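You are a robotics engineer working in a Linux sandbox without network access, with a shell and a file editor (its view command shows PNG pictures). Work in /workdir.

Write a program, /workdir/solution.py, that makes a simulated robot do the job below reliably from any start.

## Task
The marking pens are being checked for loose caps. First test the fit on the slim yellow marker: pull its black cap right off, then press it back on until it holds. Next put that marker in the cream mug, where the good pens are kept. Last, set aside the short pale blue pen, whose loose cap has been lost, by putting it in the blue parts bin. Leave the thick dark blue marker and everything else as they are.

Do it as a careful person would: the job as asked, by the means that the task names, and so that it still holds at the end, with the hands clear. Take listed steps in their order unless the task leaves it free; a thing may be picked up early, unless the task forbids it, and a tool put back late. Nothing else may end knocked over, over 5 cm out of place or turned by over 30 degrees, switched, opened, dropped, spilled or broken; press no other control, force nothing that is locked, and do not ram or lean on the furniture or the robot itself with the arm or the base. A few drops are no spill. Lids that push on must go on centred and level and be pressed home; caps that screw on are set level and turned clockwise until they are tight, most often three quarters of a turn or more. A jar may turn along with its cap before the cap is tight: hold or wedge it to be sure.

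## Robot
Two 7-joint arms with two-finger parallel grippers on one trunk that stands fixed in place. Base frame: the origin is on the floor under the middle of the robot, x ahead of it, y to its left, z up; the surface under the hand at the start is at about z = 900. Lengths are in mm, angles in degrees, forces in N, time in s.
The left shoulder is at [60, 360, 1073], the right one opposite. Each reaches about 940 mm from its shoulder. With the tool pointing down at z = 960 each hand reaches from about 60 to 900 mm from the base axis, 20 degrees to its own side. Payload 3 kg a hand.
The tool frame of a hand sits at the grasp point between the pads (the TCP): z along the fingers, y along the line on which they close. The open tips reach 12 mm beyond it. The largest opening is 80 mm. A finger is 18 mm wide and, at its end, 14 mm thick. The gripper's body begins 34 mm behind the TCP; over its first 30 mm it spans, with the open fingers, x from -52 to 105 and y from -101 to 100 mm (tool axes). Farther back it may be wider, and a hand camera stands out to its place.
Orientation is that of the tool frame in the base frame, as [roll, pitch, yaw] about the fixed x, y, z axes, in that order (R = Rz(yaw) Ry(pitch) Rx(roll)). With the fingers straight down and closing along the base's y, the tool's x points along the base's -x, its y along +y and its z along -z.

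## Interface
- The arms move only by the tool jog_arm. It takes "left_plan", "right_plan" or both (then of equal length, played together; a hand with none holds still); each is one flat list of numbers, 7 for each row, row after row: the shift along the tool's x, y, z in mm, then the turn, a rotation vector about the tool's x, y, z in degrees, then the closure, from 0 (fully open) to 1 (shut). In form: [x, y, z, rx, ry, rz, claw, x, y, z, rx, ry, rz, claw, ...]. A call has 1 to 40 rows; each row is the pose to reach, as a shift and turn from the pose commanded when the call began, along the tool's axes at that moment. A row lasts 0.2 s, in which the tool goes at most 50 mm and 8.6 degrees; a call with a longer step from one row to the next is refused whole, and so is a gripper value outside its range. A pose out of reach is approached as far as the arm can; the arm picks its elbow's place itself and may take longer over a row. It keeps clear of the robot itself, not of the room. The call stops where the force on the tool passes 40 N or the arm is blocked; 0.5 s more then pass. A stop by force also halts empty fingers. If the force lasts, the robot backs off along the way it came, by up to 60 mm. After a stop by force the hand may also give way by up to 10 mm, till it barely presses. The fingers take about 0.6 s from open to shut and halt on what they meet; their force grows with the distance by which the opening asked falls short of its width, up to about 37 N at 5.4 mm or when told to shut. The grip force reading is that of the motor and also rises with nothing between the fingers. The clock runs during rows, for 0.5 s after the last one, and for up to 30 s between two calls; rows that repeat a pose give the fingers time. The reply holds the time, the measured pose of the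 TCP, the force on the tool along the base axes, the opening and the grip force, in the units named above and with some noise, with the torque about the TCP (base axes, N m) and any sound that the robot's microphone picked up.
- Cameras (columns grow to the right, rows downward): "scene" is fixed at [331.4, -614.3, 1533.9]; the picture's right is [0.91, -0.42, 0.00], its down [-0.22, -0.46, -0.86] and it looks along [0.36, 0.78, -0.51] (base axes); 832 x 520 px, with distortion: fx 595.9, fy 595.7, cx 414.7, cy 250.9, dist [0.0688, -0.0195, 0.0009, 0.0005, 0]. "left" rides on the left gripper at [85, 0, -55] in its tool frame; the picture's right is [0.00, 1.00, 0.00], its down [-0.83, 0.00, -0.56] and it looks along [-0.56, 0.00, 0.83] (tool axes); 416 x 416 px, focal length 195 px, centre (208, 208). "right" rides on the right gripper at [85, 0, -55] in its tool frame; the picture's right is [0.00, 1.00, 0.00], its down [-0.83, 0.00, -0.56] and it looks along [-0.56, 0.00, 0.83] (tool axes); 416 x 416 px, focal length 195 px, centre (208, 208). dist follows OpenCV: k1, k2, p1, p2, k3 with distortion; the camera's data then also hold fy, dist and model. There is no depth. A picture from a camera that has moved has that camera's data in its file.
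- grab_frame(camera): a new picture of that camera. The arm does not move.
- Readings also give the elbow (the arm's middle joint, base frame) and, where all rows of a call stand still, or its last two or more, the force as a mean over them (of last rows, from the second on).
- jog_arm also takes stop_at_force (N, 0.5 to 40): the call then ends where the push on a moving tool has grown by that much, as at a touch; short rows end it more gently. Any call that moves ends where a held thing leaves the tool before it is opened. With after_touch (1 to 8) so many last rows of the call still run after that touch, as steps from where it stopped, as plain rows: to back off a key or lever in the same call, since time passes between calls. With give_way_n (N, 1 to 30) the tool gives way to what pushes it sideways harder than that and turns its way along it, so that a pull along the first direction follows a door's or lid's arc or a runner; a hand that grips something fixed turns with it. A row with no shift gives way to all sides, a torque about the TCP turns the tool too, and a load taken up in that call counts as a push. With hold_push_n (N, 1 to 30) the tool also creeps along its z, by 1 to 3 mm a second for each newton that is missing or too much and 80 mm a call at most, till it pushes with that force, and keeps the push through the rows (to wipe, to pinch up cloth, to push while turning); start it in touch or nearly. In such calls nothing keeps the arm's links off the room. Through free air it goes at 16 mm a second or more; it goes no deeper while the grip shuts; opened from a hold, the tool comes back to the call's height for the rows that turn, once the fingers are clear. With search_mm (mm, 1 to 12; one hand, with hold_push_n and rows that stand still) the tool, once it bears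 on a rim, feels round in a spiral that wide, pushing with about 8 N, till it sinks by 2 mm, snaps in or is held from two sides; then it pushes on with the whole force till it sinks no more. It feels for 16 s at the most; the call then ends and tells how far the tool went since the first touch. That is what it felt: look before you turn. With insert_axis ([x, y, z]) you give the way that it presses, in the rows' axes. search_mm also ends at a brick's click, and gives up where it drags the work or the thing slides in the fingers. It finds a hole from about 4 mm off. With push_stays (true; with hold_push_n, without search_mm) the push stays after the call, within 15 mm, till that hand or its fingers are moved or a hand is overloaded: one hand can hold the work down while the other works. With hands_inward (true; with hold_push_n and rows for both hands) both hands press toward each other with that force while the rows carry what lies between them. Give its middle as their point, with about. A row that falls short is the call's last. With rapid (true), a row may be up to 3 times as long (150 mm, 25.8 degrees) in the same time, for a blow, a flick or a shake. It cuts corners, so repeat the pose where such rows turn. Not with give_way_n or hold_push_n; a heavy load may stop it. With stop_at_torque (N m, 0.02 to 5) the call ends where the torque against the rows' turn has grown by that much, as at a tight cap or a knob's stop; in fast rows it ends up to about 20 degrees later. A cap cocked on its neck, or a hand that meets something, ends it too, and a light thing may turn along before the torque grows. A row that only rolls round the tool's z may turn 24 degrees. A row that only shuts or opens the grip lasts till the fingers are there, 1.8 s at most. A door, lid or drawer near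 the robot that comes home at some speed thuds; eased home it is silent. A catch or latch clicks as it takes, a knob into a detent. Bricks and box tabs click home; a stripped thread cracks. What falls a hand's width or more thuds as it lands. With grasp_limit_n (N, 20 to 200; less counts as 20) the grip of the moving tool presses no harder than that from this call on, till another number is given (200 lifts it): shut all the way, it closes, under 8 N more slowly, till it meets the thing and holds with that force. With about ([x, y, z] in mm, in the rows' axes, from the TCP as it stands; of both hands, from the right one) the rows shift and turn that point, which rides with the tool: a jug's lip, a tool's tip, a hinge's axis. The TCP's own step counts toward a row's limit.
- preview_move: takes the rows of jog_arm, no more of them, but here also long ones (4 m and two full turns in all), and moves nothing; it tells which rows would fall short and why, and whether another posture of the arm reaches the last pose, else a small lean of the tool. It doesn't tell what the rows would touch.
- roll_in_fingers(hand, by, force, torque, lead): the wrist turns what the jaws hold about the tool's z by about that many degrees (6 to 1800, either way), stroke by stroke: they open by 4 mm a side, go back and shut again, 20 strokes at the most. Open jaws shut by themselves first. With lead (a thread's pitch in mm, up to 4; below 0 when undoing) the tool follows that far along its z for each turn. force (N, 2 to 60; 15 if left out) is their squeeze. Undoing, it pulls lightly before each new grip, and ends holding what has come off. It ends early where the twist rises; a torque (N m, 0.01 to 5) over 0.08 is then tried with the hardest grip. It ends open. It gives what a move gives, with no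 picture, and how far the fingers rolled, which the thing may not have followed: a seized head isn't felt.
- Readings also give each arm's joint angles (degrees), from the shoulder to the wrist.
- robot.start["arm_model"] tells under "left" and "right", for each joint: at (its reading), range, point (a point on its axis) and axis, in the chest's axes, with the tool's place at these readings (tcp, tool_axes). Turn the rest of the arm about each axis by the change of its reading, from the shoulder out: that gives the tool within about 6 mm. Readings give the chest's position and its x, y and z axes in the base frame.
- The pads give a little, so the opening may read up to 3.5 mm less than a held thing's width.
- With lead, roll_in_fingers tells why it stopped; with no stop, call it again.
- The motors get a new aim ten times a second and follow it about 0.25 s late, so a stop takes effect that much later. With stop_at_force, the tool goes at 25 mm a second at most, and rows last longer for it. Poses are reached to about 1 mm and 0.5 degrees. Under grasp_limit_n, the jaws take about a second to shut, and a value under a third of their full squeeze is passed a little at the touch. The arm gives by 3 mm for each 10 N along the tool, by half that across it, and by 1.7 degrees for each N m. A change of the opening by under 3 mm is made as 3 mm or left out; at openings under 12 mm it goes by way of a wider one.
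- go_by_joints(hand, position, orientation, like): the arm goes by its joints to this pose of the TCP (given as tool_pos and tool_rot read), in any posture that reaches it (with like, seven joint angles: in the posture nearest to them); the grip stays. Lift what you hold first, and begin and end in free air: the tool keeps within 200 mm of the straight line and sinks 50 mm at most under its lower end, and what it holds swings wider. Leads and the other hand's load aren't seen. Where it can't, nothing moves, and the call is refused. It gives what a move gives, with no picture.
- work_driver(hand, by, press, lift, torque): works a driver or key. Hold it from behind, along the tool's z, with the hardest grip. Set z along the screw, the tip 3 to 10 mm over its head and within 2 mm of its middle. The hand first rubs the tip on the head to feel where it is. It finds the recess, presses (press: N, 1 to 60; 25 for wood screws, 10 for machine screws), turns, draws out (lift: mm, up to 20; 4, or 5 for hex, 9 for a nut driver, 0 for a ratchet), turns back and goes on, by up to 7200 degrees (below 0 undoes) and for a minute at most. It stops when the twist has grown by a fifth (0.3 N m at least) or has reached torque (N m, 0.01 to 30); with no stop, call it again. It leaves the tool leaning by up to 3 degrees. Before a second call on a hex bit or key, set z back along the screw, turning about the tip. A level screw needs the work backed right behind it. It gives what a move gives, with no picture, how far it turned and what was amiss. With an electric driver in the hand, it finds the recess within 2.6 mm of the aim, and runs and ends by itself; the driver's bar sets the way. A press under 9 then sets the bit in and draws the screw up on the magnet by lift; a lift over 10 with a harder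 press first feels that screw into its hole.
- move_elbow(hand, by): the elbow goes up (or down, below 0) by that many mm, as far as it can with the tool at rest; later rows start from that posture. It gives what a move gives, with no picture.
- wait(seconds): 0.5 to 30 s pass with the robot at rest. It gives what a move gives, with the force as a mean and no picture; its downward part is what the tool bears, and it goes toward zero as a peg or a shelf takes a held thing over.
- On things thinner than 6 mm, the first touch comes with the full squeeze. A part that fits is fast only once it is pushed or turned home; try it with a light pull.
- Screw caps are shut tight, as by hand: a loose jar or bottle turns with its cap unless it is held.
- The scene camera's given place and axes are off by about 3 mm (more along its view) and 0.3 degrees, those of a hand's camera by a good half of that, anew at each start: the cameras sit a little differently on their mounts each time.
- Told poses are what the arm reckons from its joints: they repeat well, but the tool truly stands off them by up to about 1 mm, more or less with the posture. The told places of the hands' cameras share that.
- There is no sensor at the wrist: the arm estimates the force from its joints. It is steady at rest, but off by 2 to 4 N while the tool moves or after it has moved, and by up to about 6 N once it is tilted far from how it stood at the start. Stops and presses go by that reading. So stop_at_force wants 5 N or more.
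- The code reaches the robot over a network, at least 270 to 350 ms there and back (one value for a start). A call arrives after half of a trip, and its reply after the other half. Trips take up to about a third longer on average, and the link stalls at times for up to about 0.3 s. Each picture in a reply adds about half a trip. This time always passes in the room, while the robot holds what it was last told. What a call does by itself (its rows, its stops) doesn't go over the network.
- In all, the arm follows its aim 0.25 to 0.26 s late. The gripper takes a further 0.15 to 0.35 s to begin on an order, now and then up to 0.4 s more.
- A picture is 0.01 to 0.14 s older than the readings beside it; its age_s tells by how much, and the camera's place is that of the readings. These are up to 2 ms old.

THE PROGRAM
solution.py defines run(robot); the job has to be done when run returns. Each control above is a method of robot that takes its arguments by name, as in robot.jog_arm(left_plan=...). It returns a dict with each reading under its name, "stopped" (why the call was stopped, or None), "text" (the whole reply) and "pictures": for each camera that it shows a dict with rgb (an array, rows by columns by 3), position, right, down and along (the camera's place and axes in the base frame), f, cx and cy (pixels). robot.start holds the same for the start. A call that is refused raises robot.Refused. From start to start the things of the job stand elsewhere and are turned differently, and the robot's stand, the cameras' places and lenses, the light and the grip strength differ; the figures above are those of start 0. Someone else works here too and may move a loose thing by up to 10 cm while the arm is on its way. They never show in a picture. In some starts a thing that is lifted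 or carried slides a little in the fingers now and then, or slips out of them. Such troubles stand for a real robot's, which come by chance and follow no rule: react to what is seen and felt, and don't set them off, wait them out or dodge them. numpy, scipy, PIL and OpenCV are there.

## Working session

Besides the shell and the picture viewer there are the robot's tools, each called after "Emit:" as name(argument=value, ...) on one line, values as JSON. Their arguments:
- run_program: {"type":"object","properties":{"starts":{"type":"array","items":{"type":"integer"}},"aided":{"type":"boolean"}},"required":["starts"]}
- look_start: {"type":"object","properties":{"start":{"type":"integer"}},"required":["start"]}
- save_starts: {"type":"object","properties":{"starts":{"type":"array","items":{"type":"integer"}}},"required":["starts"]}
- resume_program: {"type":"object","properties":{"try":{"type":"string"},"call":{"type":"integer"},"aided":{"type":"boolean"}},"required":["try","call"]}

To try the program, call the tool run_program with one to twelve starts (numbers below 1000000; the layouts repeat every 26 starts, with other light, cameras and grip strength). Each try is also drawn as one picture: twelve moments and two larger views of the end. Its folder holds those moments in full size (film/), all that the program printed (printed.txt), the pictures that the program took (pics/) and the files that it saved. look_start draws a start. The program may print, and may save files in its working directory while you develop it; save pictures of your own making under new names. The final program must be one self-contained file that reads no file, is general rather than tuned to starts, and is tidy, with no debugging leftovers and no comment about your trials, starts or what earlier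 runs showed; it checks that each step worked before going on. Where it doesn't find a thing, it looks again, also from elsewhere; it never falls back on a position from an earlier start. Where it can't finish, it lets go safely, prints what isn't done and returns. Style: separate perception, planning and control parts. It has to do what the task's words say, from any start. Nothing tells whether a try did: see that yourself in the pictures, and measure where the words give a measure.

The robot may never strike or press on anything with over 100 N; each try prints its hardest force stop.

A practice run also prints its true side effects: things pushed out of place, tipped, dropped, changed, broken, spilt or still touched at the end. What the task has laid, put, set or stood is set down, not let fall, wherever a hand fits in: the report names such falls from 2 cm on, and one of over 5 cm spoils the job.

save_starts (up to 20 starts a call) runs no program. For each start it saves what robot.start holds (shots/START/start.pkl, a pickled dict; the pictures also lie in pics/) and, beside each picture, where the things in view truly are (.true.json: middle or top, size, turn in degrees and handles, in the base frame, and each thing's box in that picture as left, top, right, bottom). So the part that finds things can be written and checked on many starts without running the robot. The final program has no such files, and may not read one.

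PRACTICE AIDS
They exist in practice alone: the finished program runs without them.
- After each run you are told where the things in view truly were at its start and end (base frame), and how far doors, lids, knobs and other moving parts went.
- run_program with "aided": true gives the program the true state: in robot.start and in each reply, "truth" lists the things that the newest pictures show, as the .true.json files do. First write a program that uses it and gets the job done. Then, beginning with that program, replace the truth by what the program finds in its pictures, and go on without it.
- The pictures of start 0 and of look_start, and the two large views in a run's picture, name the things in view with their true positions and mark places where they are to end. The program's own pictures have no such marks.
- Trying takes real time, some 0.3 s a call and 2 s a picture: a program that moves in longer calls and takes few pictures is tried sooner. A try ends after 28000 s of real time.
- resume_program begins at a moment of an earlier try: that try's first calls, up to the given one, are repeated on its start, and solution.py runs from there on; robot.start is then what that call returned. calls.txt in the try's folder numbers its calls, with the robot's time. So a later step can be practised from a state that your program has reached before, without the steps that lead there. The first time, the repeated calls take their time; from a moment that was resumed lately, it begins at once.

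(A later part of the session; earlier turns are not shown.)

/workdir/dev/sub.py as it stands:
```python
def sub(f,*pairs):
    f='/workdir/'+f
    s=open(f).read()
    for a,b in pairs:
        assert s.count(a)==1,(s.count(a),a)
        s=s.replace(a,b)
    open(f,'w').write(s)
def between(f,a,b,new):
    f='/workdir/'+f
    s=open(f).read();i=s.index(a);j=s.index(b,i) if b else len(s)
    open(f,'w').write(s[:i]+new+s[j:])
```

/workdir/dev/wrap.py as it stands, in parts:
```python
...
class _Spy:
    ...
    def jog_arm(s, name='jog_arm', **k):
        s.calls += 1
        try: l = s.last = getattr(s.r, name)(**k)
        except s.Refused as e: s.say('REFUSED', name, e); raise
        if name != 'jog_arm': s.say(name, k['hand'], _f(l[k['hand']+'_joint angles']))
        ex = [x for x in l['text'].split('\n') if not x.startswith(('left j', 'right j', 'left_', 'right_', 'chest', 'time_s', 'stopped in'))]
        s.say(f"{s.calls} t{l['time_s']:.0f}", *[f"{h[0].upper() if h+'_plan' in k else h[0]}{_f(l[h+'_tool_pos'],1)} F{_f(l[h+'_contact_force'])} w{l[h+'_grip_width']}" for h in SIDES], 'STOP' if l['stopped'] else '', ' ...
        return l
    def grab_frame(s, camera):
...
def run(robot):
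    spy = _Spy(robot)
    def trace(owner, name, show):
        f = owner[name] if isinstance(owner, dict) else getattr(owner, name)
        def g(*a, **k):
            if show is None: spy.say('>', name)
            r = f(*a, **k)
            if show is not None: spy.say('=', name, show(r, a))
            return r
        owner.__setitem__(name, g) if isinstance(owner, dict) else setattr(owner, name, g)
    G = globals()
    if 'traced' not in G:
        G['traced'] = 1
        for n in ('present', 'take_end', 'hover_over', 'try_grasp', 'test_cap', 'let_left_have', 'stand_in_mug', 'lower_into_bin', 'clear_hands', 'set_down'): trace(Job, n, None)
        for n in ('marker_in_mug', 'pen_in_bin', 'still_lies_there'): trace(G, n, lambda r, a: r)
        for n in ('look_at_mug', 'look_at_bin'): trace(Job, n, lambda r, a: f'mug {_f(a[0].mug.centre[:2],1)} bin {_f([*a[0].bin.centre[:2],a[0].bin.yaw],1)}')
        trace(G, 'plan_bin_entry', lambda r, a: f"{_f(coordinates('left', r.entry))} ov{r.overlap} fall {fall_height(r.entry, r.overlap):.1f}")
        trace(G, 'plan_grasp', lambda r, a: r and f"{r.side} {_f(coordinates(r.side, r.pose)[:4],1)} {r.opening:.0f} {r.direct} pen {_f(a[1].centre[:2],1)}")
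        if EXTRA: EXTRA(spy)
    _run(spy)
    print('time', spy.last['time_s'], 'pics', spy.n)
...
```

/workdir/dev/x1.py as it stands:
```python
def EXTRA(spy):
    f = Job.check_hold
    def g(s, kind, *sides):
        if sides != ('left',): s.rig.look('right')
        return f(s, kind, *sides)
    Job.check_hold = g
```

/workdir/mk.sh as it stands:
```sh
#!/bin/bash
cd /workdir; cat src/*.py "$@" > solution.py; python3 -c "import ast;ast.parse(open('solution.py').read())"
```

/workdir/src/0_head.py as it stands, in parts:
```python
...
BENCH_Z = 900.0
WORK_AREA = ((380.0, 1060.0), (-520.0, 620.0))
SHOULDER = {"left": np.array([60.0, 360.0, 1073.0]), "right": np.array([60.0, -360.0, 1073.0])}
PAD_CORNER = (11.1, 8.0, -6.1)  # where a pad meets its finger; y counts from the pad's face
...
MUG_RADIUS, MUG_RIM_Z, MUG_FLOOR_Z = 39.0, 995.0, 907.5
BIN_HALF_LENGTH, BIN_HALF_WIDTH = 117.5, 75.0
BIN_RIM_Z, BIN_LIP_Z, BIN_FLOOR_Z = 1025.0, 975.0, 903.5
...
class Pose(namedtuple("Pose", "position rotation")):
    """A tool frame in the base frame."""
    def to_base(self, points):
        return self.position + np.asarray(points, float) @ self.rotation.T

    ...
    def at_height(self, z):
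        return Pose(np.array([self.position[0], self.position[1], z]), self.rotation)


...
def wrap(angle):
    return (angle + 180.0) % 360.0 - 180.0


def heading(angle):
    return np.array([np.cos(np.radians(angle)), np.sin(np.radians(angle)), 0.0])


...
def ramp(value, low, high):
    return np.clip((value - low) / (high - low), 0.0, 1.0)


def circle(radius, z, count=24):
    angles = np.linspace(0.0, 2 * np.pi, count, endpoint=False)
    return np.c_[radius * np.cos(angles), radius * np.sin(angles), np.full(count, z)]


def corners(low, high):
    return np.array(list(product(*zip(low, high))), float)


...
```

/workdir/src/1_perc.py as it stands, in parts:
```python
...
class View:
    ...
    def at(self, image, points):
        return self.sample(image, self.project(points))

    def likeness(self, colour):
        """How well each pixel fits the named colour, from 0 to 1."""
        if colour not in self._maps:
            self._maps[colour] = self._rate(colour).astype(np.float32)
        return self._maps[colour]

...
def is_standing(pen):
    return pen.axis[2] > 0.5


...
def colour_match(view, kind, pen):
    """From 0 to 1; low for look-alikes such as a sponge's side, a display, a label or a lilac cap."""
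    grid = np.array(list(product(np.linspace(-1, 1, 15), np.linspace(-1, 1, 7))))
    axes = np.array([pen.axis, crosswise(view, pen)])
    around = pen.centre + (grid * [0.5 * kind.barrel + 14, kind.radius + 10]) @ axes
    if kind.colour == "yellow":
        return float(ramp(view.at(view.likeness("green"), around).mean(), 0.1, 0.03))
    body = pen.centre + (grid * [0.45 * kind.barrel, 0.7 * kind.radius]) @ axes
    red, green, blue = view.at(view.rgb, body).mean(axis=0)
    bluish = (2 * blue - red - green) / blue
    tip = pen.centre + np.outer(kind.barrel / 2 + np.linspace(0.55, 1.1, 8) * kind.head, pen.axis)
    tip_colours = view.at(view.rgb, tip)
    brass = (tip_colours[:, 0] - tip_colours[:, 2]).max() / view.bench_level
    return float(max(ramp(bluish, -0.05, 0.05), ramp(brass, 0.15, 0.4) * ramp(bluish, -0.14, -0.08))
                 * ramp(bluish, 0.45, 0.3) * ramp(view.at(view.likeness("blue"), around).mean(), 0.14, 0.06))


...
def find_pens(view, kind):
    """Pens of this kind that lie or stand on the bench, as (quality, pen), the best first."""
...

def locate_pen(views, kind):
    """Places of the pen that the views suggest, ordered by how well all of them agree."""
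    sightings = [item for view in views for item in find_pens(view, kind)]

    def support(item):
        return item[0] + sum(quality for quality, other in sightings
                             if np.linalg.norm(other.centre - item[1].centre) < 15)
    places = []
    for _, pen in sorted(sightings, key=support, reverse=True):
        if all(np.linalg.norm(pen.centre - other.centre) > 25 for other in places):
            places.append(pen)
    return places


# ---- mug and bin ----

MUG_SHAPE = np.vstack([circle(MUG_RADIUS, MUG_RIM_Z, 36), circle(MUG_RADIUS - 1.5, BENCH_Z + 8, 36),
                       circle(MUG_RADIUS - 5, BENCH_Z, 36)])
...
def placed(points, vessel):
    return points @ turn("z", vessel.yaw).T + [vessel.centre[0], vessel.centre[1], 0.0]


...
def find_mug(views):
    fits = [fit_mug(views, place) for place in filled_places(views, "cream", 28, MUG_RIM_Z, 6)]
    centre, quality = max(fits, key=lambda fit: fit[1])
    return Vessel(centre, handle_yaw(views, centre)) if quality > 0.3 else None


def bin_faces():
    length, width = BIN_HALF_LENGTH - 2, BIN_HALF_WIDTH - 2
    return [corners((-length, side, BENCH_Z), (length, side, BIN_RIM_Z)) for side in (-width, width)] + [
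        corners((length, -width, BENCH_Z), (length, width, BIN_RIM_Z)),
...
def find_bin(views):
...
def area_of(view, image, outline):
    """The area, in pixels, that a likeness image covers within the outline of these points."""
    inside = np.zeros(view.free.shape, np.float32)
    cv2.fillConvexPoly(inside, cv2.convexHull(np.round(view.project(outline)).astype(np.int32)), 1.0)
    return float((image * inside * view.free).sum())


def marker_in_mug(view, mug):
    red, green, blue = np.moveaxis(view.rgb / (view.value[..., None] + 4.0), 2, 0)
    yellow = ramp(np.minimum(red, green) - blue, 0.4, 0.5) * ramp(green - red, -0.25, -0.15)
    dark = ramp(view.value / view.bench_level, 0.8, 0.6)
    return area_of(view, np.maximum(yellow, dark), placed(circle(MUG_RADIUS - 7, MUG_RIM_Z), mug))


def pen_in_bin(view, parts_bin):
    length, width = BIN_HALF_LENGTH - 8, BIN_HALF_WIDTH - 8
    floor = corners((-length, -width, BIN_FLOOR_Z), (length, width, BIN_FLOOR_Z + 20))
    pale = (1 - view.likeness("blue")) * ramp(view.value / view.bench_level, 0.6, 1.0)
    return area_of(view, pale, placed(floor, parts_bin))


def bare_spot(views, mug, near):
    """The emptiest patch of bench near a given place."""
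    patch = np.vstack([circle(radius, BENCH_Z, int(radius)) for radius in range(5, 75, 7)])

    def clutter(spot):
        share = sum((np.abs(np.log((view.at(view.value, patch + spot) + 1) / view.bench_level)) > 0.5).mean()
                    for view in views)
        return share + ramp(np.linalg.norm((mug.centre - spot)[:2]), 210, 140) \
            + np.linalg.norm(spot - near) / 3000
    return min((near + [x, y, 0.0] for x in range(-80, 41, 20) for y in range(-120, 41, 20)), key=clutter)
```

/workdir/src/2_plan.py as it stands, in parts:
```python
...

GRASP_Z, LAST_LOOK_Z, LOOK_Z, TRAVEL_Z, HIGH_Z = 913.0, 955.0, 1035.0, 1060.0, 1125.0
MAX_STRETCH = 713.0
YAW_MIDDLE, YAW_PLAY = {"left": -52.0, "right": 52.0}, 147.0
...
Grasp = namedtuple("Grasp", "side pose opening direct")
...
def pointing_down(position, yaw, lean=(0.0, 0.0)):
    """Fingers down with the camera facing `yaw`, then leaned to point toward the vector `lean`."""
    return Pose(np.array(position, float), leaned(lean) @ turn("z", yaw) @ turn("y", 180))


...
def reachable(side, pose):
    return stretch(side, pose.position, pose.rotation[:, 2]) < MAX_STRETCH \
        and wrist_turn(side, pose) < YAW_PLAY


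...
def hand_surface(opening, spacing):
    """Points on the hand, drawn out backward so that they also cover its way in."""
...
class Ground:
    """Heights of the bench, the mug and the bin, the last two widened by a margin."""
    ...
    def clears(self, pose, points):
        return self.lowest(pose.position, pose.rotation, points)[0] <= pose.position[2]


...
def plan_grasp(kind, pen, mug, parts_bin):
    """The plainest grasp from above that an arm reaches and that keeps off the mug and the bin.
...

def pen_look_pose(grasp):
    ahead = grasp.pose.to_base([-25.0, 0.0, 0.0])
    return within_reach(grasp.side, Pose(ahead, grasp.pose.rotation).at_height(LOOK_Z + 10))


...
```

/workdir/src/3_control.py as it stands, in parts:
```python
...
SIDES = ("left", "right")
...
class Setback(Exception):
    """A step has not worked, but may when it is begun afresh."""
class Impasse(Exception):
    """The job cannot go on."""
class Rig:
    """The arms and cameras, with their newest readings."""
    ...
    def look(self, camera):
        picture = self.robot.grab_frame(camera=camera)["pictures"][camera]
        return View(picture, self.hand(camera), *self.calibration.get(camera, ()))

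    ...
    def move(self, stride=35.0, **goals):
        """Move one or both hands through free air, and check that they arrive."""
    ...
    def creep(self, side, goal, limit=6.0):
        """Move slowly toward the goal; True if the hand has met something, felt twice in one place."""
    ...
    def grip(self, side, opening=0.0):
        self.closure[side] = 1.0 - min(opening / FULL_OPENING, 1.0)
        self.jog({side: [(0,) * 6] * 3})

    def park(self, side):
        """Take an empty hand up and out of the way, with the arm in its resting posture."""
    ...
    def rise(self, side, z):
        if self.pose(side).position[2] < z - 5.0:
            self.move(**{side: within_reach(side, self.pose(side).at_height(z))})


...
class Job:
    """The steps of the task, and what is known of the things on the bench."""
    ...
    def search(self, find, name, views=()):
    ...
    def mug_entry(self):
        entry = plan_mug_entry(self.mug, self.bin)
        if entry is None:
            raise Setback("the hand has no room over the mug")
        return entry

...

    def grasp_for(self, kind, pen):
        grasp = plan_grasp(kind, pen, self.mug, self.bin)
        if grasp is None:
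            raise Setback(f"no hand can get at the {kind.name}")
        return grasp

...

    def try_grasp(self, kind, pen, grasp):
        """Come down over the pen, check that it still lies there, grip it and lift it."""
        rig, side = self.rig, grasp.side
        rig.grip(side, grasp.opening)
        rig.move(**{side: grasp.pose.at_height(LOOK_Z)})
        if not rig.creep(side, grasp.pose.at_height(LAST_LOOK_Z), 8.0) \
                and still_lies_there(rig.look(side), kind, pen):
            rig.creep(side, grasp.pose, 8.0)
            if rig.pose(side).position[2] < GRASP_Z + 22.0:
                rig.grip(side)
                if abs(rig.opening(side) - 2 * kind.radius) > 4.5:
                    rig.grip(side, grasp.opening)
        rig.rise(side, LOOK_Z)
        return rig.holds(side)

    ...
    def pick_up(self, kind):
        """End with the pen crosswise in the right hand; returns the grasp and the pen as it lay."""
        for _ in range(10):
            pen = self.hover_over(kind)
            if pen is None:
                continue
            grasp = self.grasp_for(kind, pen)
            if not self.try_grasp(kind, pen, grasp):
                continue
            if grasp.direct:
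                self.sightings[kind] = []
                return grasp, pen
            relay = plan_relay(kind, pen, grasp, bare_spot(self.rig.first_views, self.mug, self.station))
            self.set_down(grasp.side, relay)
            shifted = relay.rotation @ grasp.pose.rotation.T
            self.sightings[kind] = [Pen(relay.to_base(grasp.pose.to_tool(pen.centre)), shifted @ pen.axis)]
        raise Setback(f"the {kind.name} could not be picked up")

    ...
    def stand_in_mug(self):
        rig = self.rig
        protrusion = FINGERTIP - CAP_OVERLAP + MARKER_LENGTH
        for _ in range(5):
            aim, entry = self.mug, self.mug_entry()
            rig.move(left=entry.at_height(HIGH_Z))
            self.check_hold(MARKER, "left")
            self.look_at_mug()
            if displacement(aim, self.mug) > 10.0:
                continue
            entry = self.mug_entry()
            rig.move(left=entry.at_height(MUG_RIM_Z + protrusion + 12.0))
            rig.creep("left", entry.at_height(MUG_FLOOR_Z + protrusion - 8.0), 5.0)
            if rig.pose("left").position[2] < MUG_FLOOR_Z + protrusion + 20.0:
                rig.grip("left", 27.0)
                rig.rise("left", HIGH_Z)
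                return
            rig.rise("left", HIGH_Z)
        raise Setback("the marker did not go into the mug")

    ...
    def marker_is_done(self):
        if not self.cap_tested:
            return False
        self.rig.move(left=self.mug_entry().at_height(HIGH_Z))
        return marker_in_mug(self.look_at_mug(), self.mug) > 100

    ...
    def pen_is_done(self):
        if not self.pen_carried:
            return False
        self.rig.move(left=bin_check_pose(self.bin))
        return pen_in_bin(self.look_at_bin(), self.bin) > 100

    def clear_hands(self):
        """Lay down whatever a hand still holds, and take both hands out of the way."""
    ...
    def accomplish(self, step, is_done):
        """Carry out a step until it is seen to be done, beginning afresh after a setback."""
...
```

View /workdir/dev/z.png

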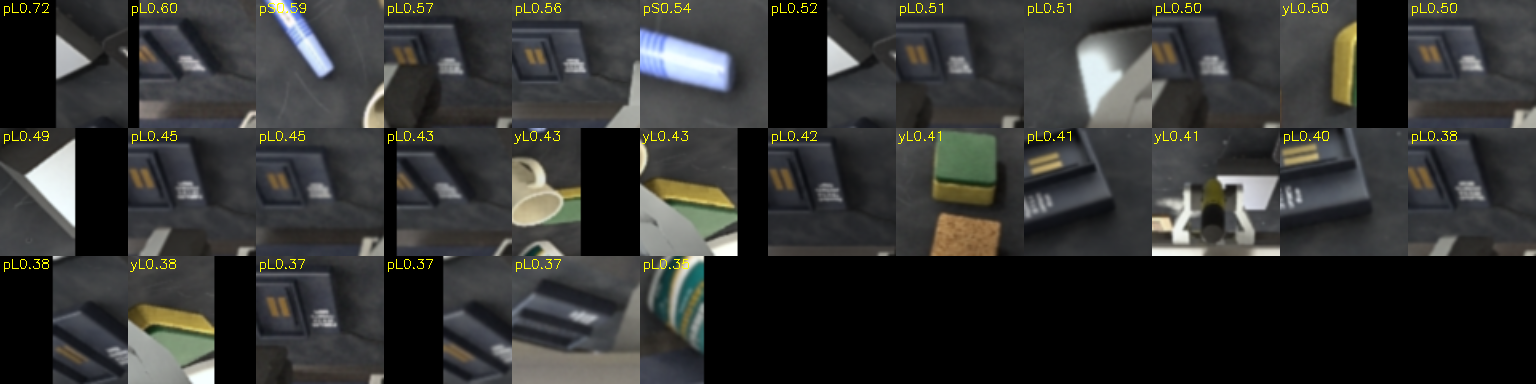

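```bash
cd /workdir && python3 - <<'E'
import sys;sys.path.insert(0,'dev')
from sub import *
sub('src/0_head.py',('SHOULDER = {','SHARED_MIDDLE, SHARED_RADIUS = np.array([620.0, 0.0, BENCH_Z]), 330.0  # where both hands work\nSHOULDER = {'))
sub('src/1_perc.py',
('''    bluish = (2 * blue - red - green) / blue
''','''    bluish = (2 * blue - red - green) / (blue + 1.0)
'''),
('''    brass = (tip_colours[:, 0] - tip_colours[:, 2]).max() / view.bench_level
    return float(max(ramp(bluish, -0.05, 0.05), ramp(brass, 0.15, 0.4) * ramp(bluish, -0.14, -0.08))
                 * ramp(bluish, 0.45, 0.3) * ramp(view.at(view.likeness("blue"), around).mean(), 0.14, 0.06))
''','''    brass = ramp((tip_colours[:, 0] - tip_colours[:, 2]).max() / view.bench_level, 0.15, 0.4)
    match = brass * ramp(bluish, -0.14, -0.08)
    if not is_standing(pen):
        match = max(match, ramp(bluish, -0.05, 0.05))
    blue_around = view.at(view.likeness("blue"), around).mean()
    return float(match * ramp(bluish, 0.45, 0.3) * ramp(blue_around, 0.14, 0.06))
'''))
between('src/1_perc.py','def locate_pen(','# ---- mug and bin','''def locate_pen(views, kind):
    """Places of the pen, the best supported first; outlying ones have to show in two views."""
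    sightings = [item for view in views for item in find_pens(view, kind)]

    def support(item):
        return [quality for quality, other in sightings
                if np.linalg.norm(other.centre - item[1].centre) < 15]
    places = []
    for item in sorted(sightings, key=lambda item: item[0] + sum(support(item)), reverse=True):
        pen = item[1]
        plausible = len(support(item)) > 1 or np.linalg.norm(pen.centre - SHARED_MIDDLE) < SHARED_RADIUS
        if plausible and all(np.linalg.norm(pen.centre - other.centre) > 25 for other in places):
            places.append(pen)
    return places


''')
between('src/1_perc.py','def marker_in_mug(','def bare_spot','''def marker_in_mug(view, mug):
    """Whether the cream inside of the mug shows a yellow barrel or a black cap."""
    red, green, blue = np.moveaxis(view.rgb / (view.value[..., None] + 4.0), 2, 0)
    yellow = ramp(np.minimum(red, green) - blue, 0.4, 0.5) * ramp(green - red, -0.25, -0.15)
    dark = ramp(view.value / view.bench_level, 0.8, 0.6)
    mouth = placed(circle(MUG_RADIUS - 7, MUG_RIM_Z), mug)
    return area_of(view, np.maximum(yellow, dark), mouth) > 120


def pen_in_bin(view, parts_bin):
    """Whether a narrow patch in the bin is much paler than the blue right round it."""
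    length, width = BIN_HALF_LENGTH - 8, BIN_HALF_WIDTH - 8
    floor = corners((-length, -width, BIN_FLOOR_Z), (length, width, BIN_FLOOR_Z + 20))
    paler = cv2.morphologyEx(np.log(view.rgb[..., 0] + 10.0), cv2.MORPH_TOPHAT, np.ones((27, 27)))
    return area_of(view, ramp(paler, 0.55, 0.75), placed(floor, parts_bin)) > 150


''')
sub('src/1_perc.py',('else None\n\n\n\n\ndef displacement','else None\n\n\ndef displacement'))
sub('src/2_plan.py',
('def pen_look_pose(','''def toppling_sweep(pose):
    """Start and end of the stroke with which shut fingers tip over a pen that stands at the pose."""
    return [Pose(pose.to_base([distance, 0.0, 0.0]), pose.rotation) for distance in (38.0, -15.0)]


def plan_toppling(pen, mug, parts_bin, free_spot):
    """A pose of the shut hand at a standing pen's shoulder, facing free bench."""
    ground, surface = Ground(mug, parts_bin, 12.0), hand_surface(0.0, 8.0)
    yaws = sorted(range(0, 360, 20),
                  key=lambda yaw: np.linalg.norm(pen.centre + 50.0 * heading(yaw) - free_spot))
    for yaw, side in product(yaws, ("right", "left")):
        pose = pointing_down([pen.centre[0], pen.centre[1], TOPPLING_Z], yaw)
        if all(reachable(side, end) and reachable(side, end.at_height(LOOK_Z))
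               and ground.clears(end, surface) for end in (pose, *toppling_sweep(pose))):
            return Grasp(side, pose, 0.0, False)
    return None


def pen_look_pose('''),
('GRASP_Z, LAST_LOOK_Z, LOOK_Z, TRAVEL_Z, HIGH_Z = 913.0, 955.0, 1035.0, 1060.0, 1125.0\n','GRASP_Z, LAST_LOOK_Z, TOPPLING_Z = 913.0, 955.0, 960.0\nLOOK_Z, TRAVEL_Z, HIGH_Z = 1035.0, 1060.0, 1125.0\n'))
between('src/3_control.py','    def grasp_for(','    def try_grasp(','''    def approach_for(self, kind, pen):
        if is_standing(pen):
            return plan_toppling(pen, self.mug, self.bin, self.station)
        return plan_grasp(kind, pen, self.mug, self.bin)

    def hover_over(self, kind):
        """Bring a hand over the pen and measure it from there.

        Returns the pen and the way to approach it, or None if it is not as expected."""
        rig = self.rig
        if not self.sightings[kind]:
            self.sightings[kind] = self.search(partial(locate_pen, kind=kind), kind.name)
        guess = self.sightings[kind].pop(0)
        approach = self.approach_for(kind, guess)
        if approach is None:
            return None
        side, idle = approach.side, SIDES[approach.side == "left"]
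        rig.park(idle)
        rig.rise(side, LOOK_Z)
        rig.move(**{side: pen_look_pose(approach)})
        found = [pen for quality, pen in find_pens(rig.look(side), kind) if quality > 0.5]
        if not found:
            return None
        pen, self.sightings[kind] = found[0], found[:1]
        approach = self.approach_for(kind, pen)
        as_expected = np.linalg.norm(pen.centre - guess.centre) < (10 if is_standing(pen) else 30) \\
            and pen.axis @ guess.axis > 0.9
        return (pen, approach) if as_expected and approach and approach.side == side else None

    def topple(self, approach):
        rig, side = self.rig, approach.side
        start, end = toppling_sweep(approach.pose)
        rig.grip(side)
        rig.move(**{side: start.at_height(LOOK_Z)})
        if not rig.creep(side, start, 8.0):
            rig.creep(side, end, 8.0)
        rig.rise(side, LOOK_Z)

''')
sub('src/3_control.py',('''            pen = self.hover_over(kind)
            if pen is None:
                continue
            grasp = self.grasp_for(kind, pen)
''','''            sighting = self.hover_over(kind)
            if sighting is None:
                continue
            pen, grasp = sighting
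            if is_standing(pen):
                self.topple(grasp)
                self.sightings[kind] = []
                continue
'''),
('raise Setback(f"the {kind.name} could not be picked up")','raise Impasse(f"the {kind.name} could not be picked up")'),
('''        for _ in range(10):
            sighting''','''        for _ in range(16):
            sighting'''),
('self.mug) > 100','self.mug)'),('self.bin) > 100','self.bin)'))
sub('dev/wrap.py',("'clear_hands', 'set_down')","'clear_hands', 'set_down', 'topple')"))
E
./mk.sh dev/wrap.py dev/x1.py; cd dev; python3 t11.py 010_start43
```

```text
21 12
010_start47 p26_right p S0.76 ok [-104.  -56.] | 010_start47 p27_right p S0.73 ok [-104.  -57.] | 010_start47 p28_right p S0.66 ok [-105.  -58.] | 010_start47 p31_right p S0.75 ok [-105.  -56.] | 010_start47 p33_right p S0.64 ok [-105.  -58.] | 010_start47 p36_right p S0.70 ok [-104.  -56.] | 010_start47 p38_right p S0.67 ok [-104.  -58.] | 010_start47 p41_right p S0.74 ok [-104.  -56.] | 010_start47 p43_right p S0.63 ok [-104.  -58.]
[(('pL', 240, -440), 7), (('yL', 120, 360), 1), (('pL', 280, -480), 1), (('pL', 240, -480), 1), (('pL', 160, -440), 1), (('yL', 120, 440), 1)]
```

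Emit:
run_program(starts=[47,39], aided=true)

```text
start 47: the program ran to its end; ended at 322 s after 140 calls; force stops 0; side effects: flux pen was let fall 2 cm into its place; picture: runs/012_start47/film.png
truly, at the start (base frame, mm): bullet marker middle [710.0, 68.0, 908.0], turned -90.0 degrees; mug middle [694.0, 440.0, 947.0], turned -116.0 degrees; flux pen middle [632.0, -79.0, 910.0], turned -67.0 degrees; parts bin middle [902.0, 100.0, 962.0], turned 2.0 degrees; paint marker middle [617.0, 299.0, 912.0], turned -91.0 degrees; paint marker cap middle [655.0, 323.0, 912.0], turned -136.0 degrees
truly, at the end (base frame, mm): bullet marker middle [704.0, 458.0, 951.0], turned 135.0 degrees; mug middle [694.0, 440.0, 947.0], turned -116.0 degrees; flux pen middle [876.0, 72.0, 914.0], turned -144.0 degrees; parts bin middle [902.0, 100.0, 962.0], turned 2.0 degrees; paint marker middle [617.0, 299.0, 912.0], turned -91.0 degrees; bullet marker cap middle [704.0, 458.0, 986.0], turned 135.0 degrees; paint marker cap middle [655.0, 323.0, 912.0], turned -136.0 degrees
truly, parts that move: spray bottle trigger turns from 0 (shut) to 20 (open) degrees: -0 at the start, -0 to -0 on the way, -0 at the end; desk fan vanes turns from 0 (shut) to 180 (open) degrees: 0 at the start, 0 to 0 on the way, 0 at the end; desk fan speed dial turns from 0 (shut) to 120 (open) degrees: 0 at the start, 0 to 0 on the way, 0 at the end; kitchen scale tare button slides from 0 (shut) to 2 (open) mm: -0 at the start, -0 to -0 on the way, -0 at the end
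Setback: a move was stopped (stopped in row 3 (left hand): the held thing left the tool; the commanded pose is now the measured one).
The job is done.
time 321.3 pics 31

start 39: the program ran to its end; ended at 220 s after 98 calls; force stops 0; side effects: none; picture: runs/012_start39/film.png
truly, at the start (base frame, mm): bullet marker middle [660.0, 18.0, 908.0], turned -90.0 degrees; mug middle [716.0, 273.0, 947.0], turned -168.0 degrees; flux pen middle [582.0, -129.0, 910.0], turned -67.0 degrees; parts bin middle [932.0, 61.0, 962.0], turned -169.0 degrees; paint marker middle [567.0, 249.0, 912.0], turned -91.0 degrees; paint marker cap middle [605.0, 273.0, 912.0], turned -136.0 degrees; aluminium block middle [660.0, -340.0, 915.0], turned -90.0 degrees; kitchen scale tare button middle [714.0, -235.0, 919.0], slid to -0.0 (shut 0.0, open 2.0)
truly, at the end (base frame, mm): bullet marker middle [734.0, 280.0, 951.0], turned 135.0 degrees; mug middle [716.0, 273.0, 947.0], turned -168.0 degrees; flux pen middle [901.0, 123.0, 914.0], turned 59.0 degrees; parts bin middle [932.0, 61.0, 962.0], turned -169.0 degrees; paint marker middle [567.0, 249.0, 912.0], turned -91.0 degrees; paint marker cap middle [605.0, 273.0, 912.0], turned -136.0 degrees; bullet marker cap middle [734.0, 280.0, 986.0], turned 136.0 degrees
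truly, parts that move: kitchen scale tare button slides from 0 (shut) to 2 (open) mm: -0 at the start, -0 to -0 on the way, -0 at the end; spray bottle trigger turns from 0 (shut) to 20 (open) degrees: -0 at the start, -0 to -0 on the way, -0 at the end; desk fan vanes turns from 0 (shut) to 180 (open) degrees: 0 at the start, 0 to 0 on the way, 0 at the end; desk fan speed dial turns from 0 (shut) to 120 (open) degrees: 0 at the start, 0 to 0 on the way, 0 at the end
Setback: a move was stopped (stopped in row 20 (right hand): the held thing left the tool; the commanded pose is now the measured one).
The job is done.
time 219.8 pics 21
```

```bash
cd /workdir && cat > dev/x2.py <<'E'
# resume entry: begin with the pen
def _run(robot):
    r = robot.jog_arm(left_plan=[0]*7*3, right_plan=[0]*7*3)
    st = dict(r); st['pictures'] = {c: robot.grab_frame(c)['pictures'][c] for c in ('scene','left','right')}
    robot.start = st
    job = Job(Rig(robot)); v = job.rig.first_views
    job.mug, job.bin = find_mug(v), find_bin(v)
    job.station = np.array(STATION, float)
    job.accomplish(job.deal_with_pen, job.pen_is_done); job.clear_hands(); print('done')
E
echo 'STATION=[660,58,0]' > dev/x3.py; ./mk.sh dev/wrap.py dev/x2.py dev/x3.py
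```

```text
(no output)
```

Emit:
resume_program(try="010_start47", call=103, aided=true)

```text
start 47: the program ran to its end; ended at 374 s after 53 calls; force stops 0; side effects: none; picture: runs/013_start47/film.png
truly, at the start (base frame, mm): bullet marker middle [710.0, 68.0, 908.0], turned -90.0 degrees; mug middle [694.0, 440.0, 947.0], turned -116.0 degrees; flux pen middle [632.0, -79.0, 910.0], turned -67.0 degrees; parts bin middle [902.0, 100.0, 962.0], turned 2.0 degrees; paint marker middle [617.0, 299.0, 912.0], turned -91.0 degrees; paint marker cap middle [655.0, 323.0, 912.0], turned -136.0 degrees
truly, at the end (base frame, mm): bullet marker middle [701.0, 458.0, 951.0], turned 135.0 degrees; mug middle [694.0, 440.0, 947.0], turned -116.0 degrees; flux pen middle [880.0, 42.0, 914.0], turned 56.0 degrees; parts bin middle [902.0, 100.0, 962.0], turned 2.0 degrees; paint marker middle [617.0, 299.0, 912.0], turned -91.0 degrees; bullet marker cap middle [701.0, 458.0, 986.0], turned 135.0 degrees; paint marker cap middle [655.0, 323.0, 912.0], turned -136.0 degrees
truly, parts that move: spray bottle trigger turns from 0 (shut) to 20 (open) degrees: -0 at the start, -0 to -0 on the way, -0 at the end; desk fan vanes turns from 0 (shut) to 180 (open) degrees: 0 at the start, 0 to 0 on the way, 0 at the end; desk fan speed dial turns from 0 (shut) to 120 (open) degrees: 0 at the start, 0 to 0 on the way, 0 at the end; kitchen scale tare button slides from 0 (shut) to 2 (open) mm: -0 at the start, -0 to -0 on the way, -0 at the end
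done
time 373.9 pics 12
```

```bash
cd /workdir && grep -A14 "> topple" runs/013_start47/log.txt | sed -E 's/ l\[[^R]*//' | cut -c1-120; ./mk.sh dev/wrap.py dev/x1.py
```

```text
> topple
10 t273R[626.2,29,1045.9] F[-1,2,0] w0.0  
11 t274R[576.4,-13.9,1035.2] F[-0,2,2] w0.0  
12 t278R[576.5,-13.4,960.3] F[0,1,0] w0.0  
13 t281R[616.9,20.9,959.9] F[0,2,1] w0.0  
14 t283R[616.4,21,1034.5] F[-0,1,-1] w0.0  
> hover_over
15 t284R[616.2,21,1125.2] F[-0,2,-1] w0.0  
go_by_joints right [10,-24,8,106,3,98,18]
16 t286
17 t288 L[479.5,300.1,1260.1] F[0,0,0] w79.9 R[439.3,-209.8,1320.5] F[0,1,1] w0.0  
18 PIC p06_scene 
19 PIC p07_left 
20 PIC p08_right 
= plan_grasp right [636.6,57.9,913,221.9] 45 True pen [627.3,43.7]
```

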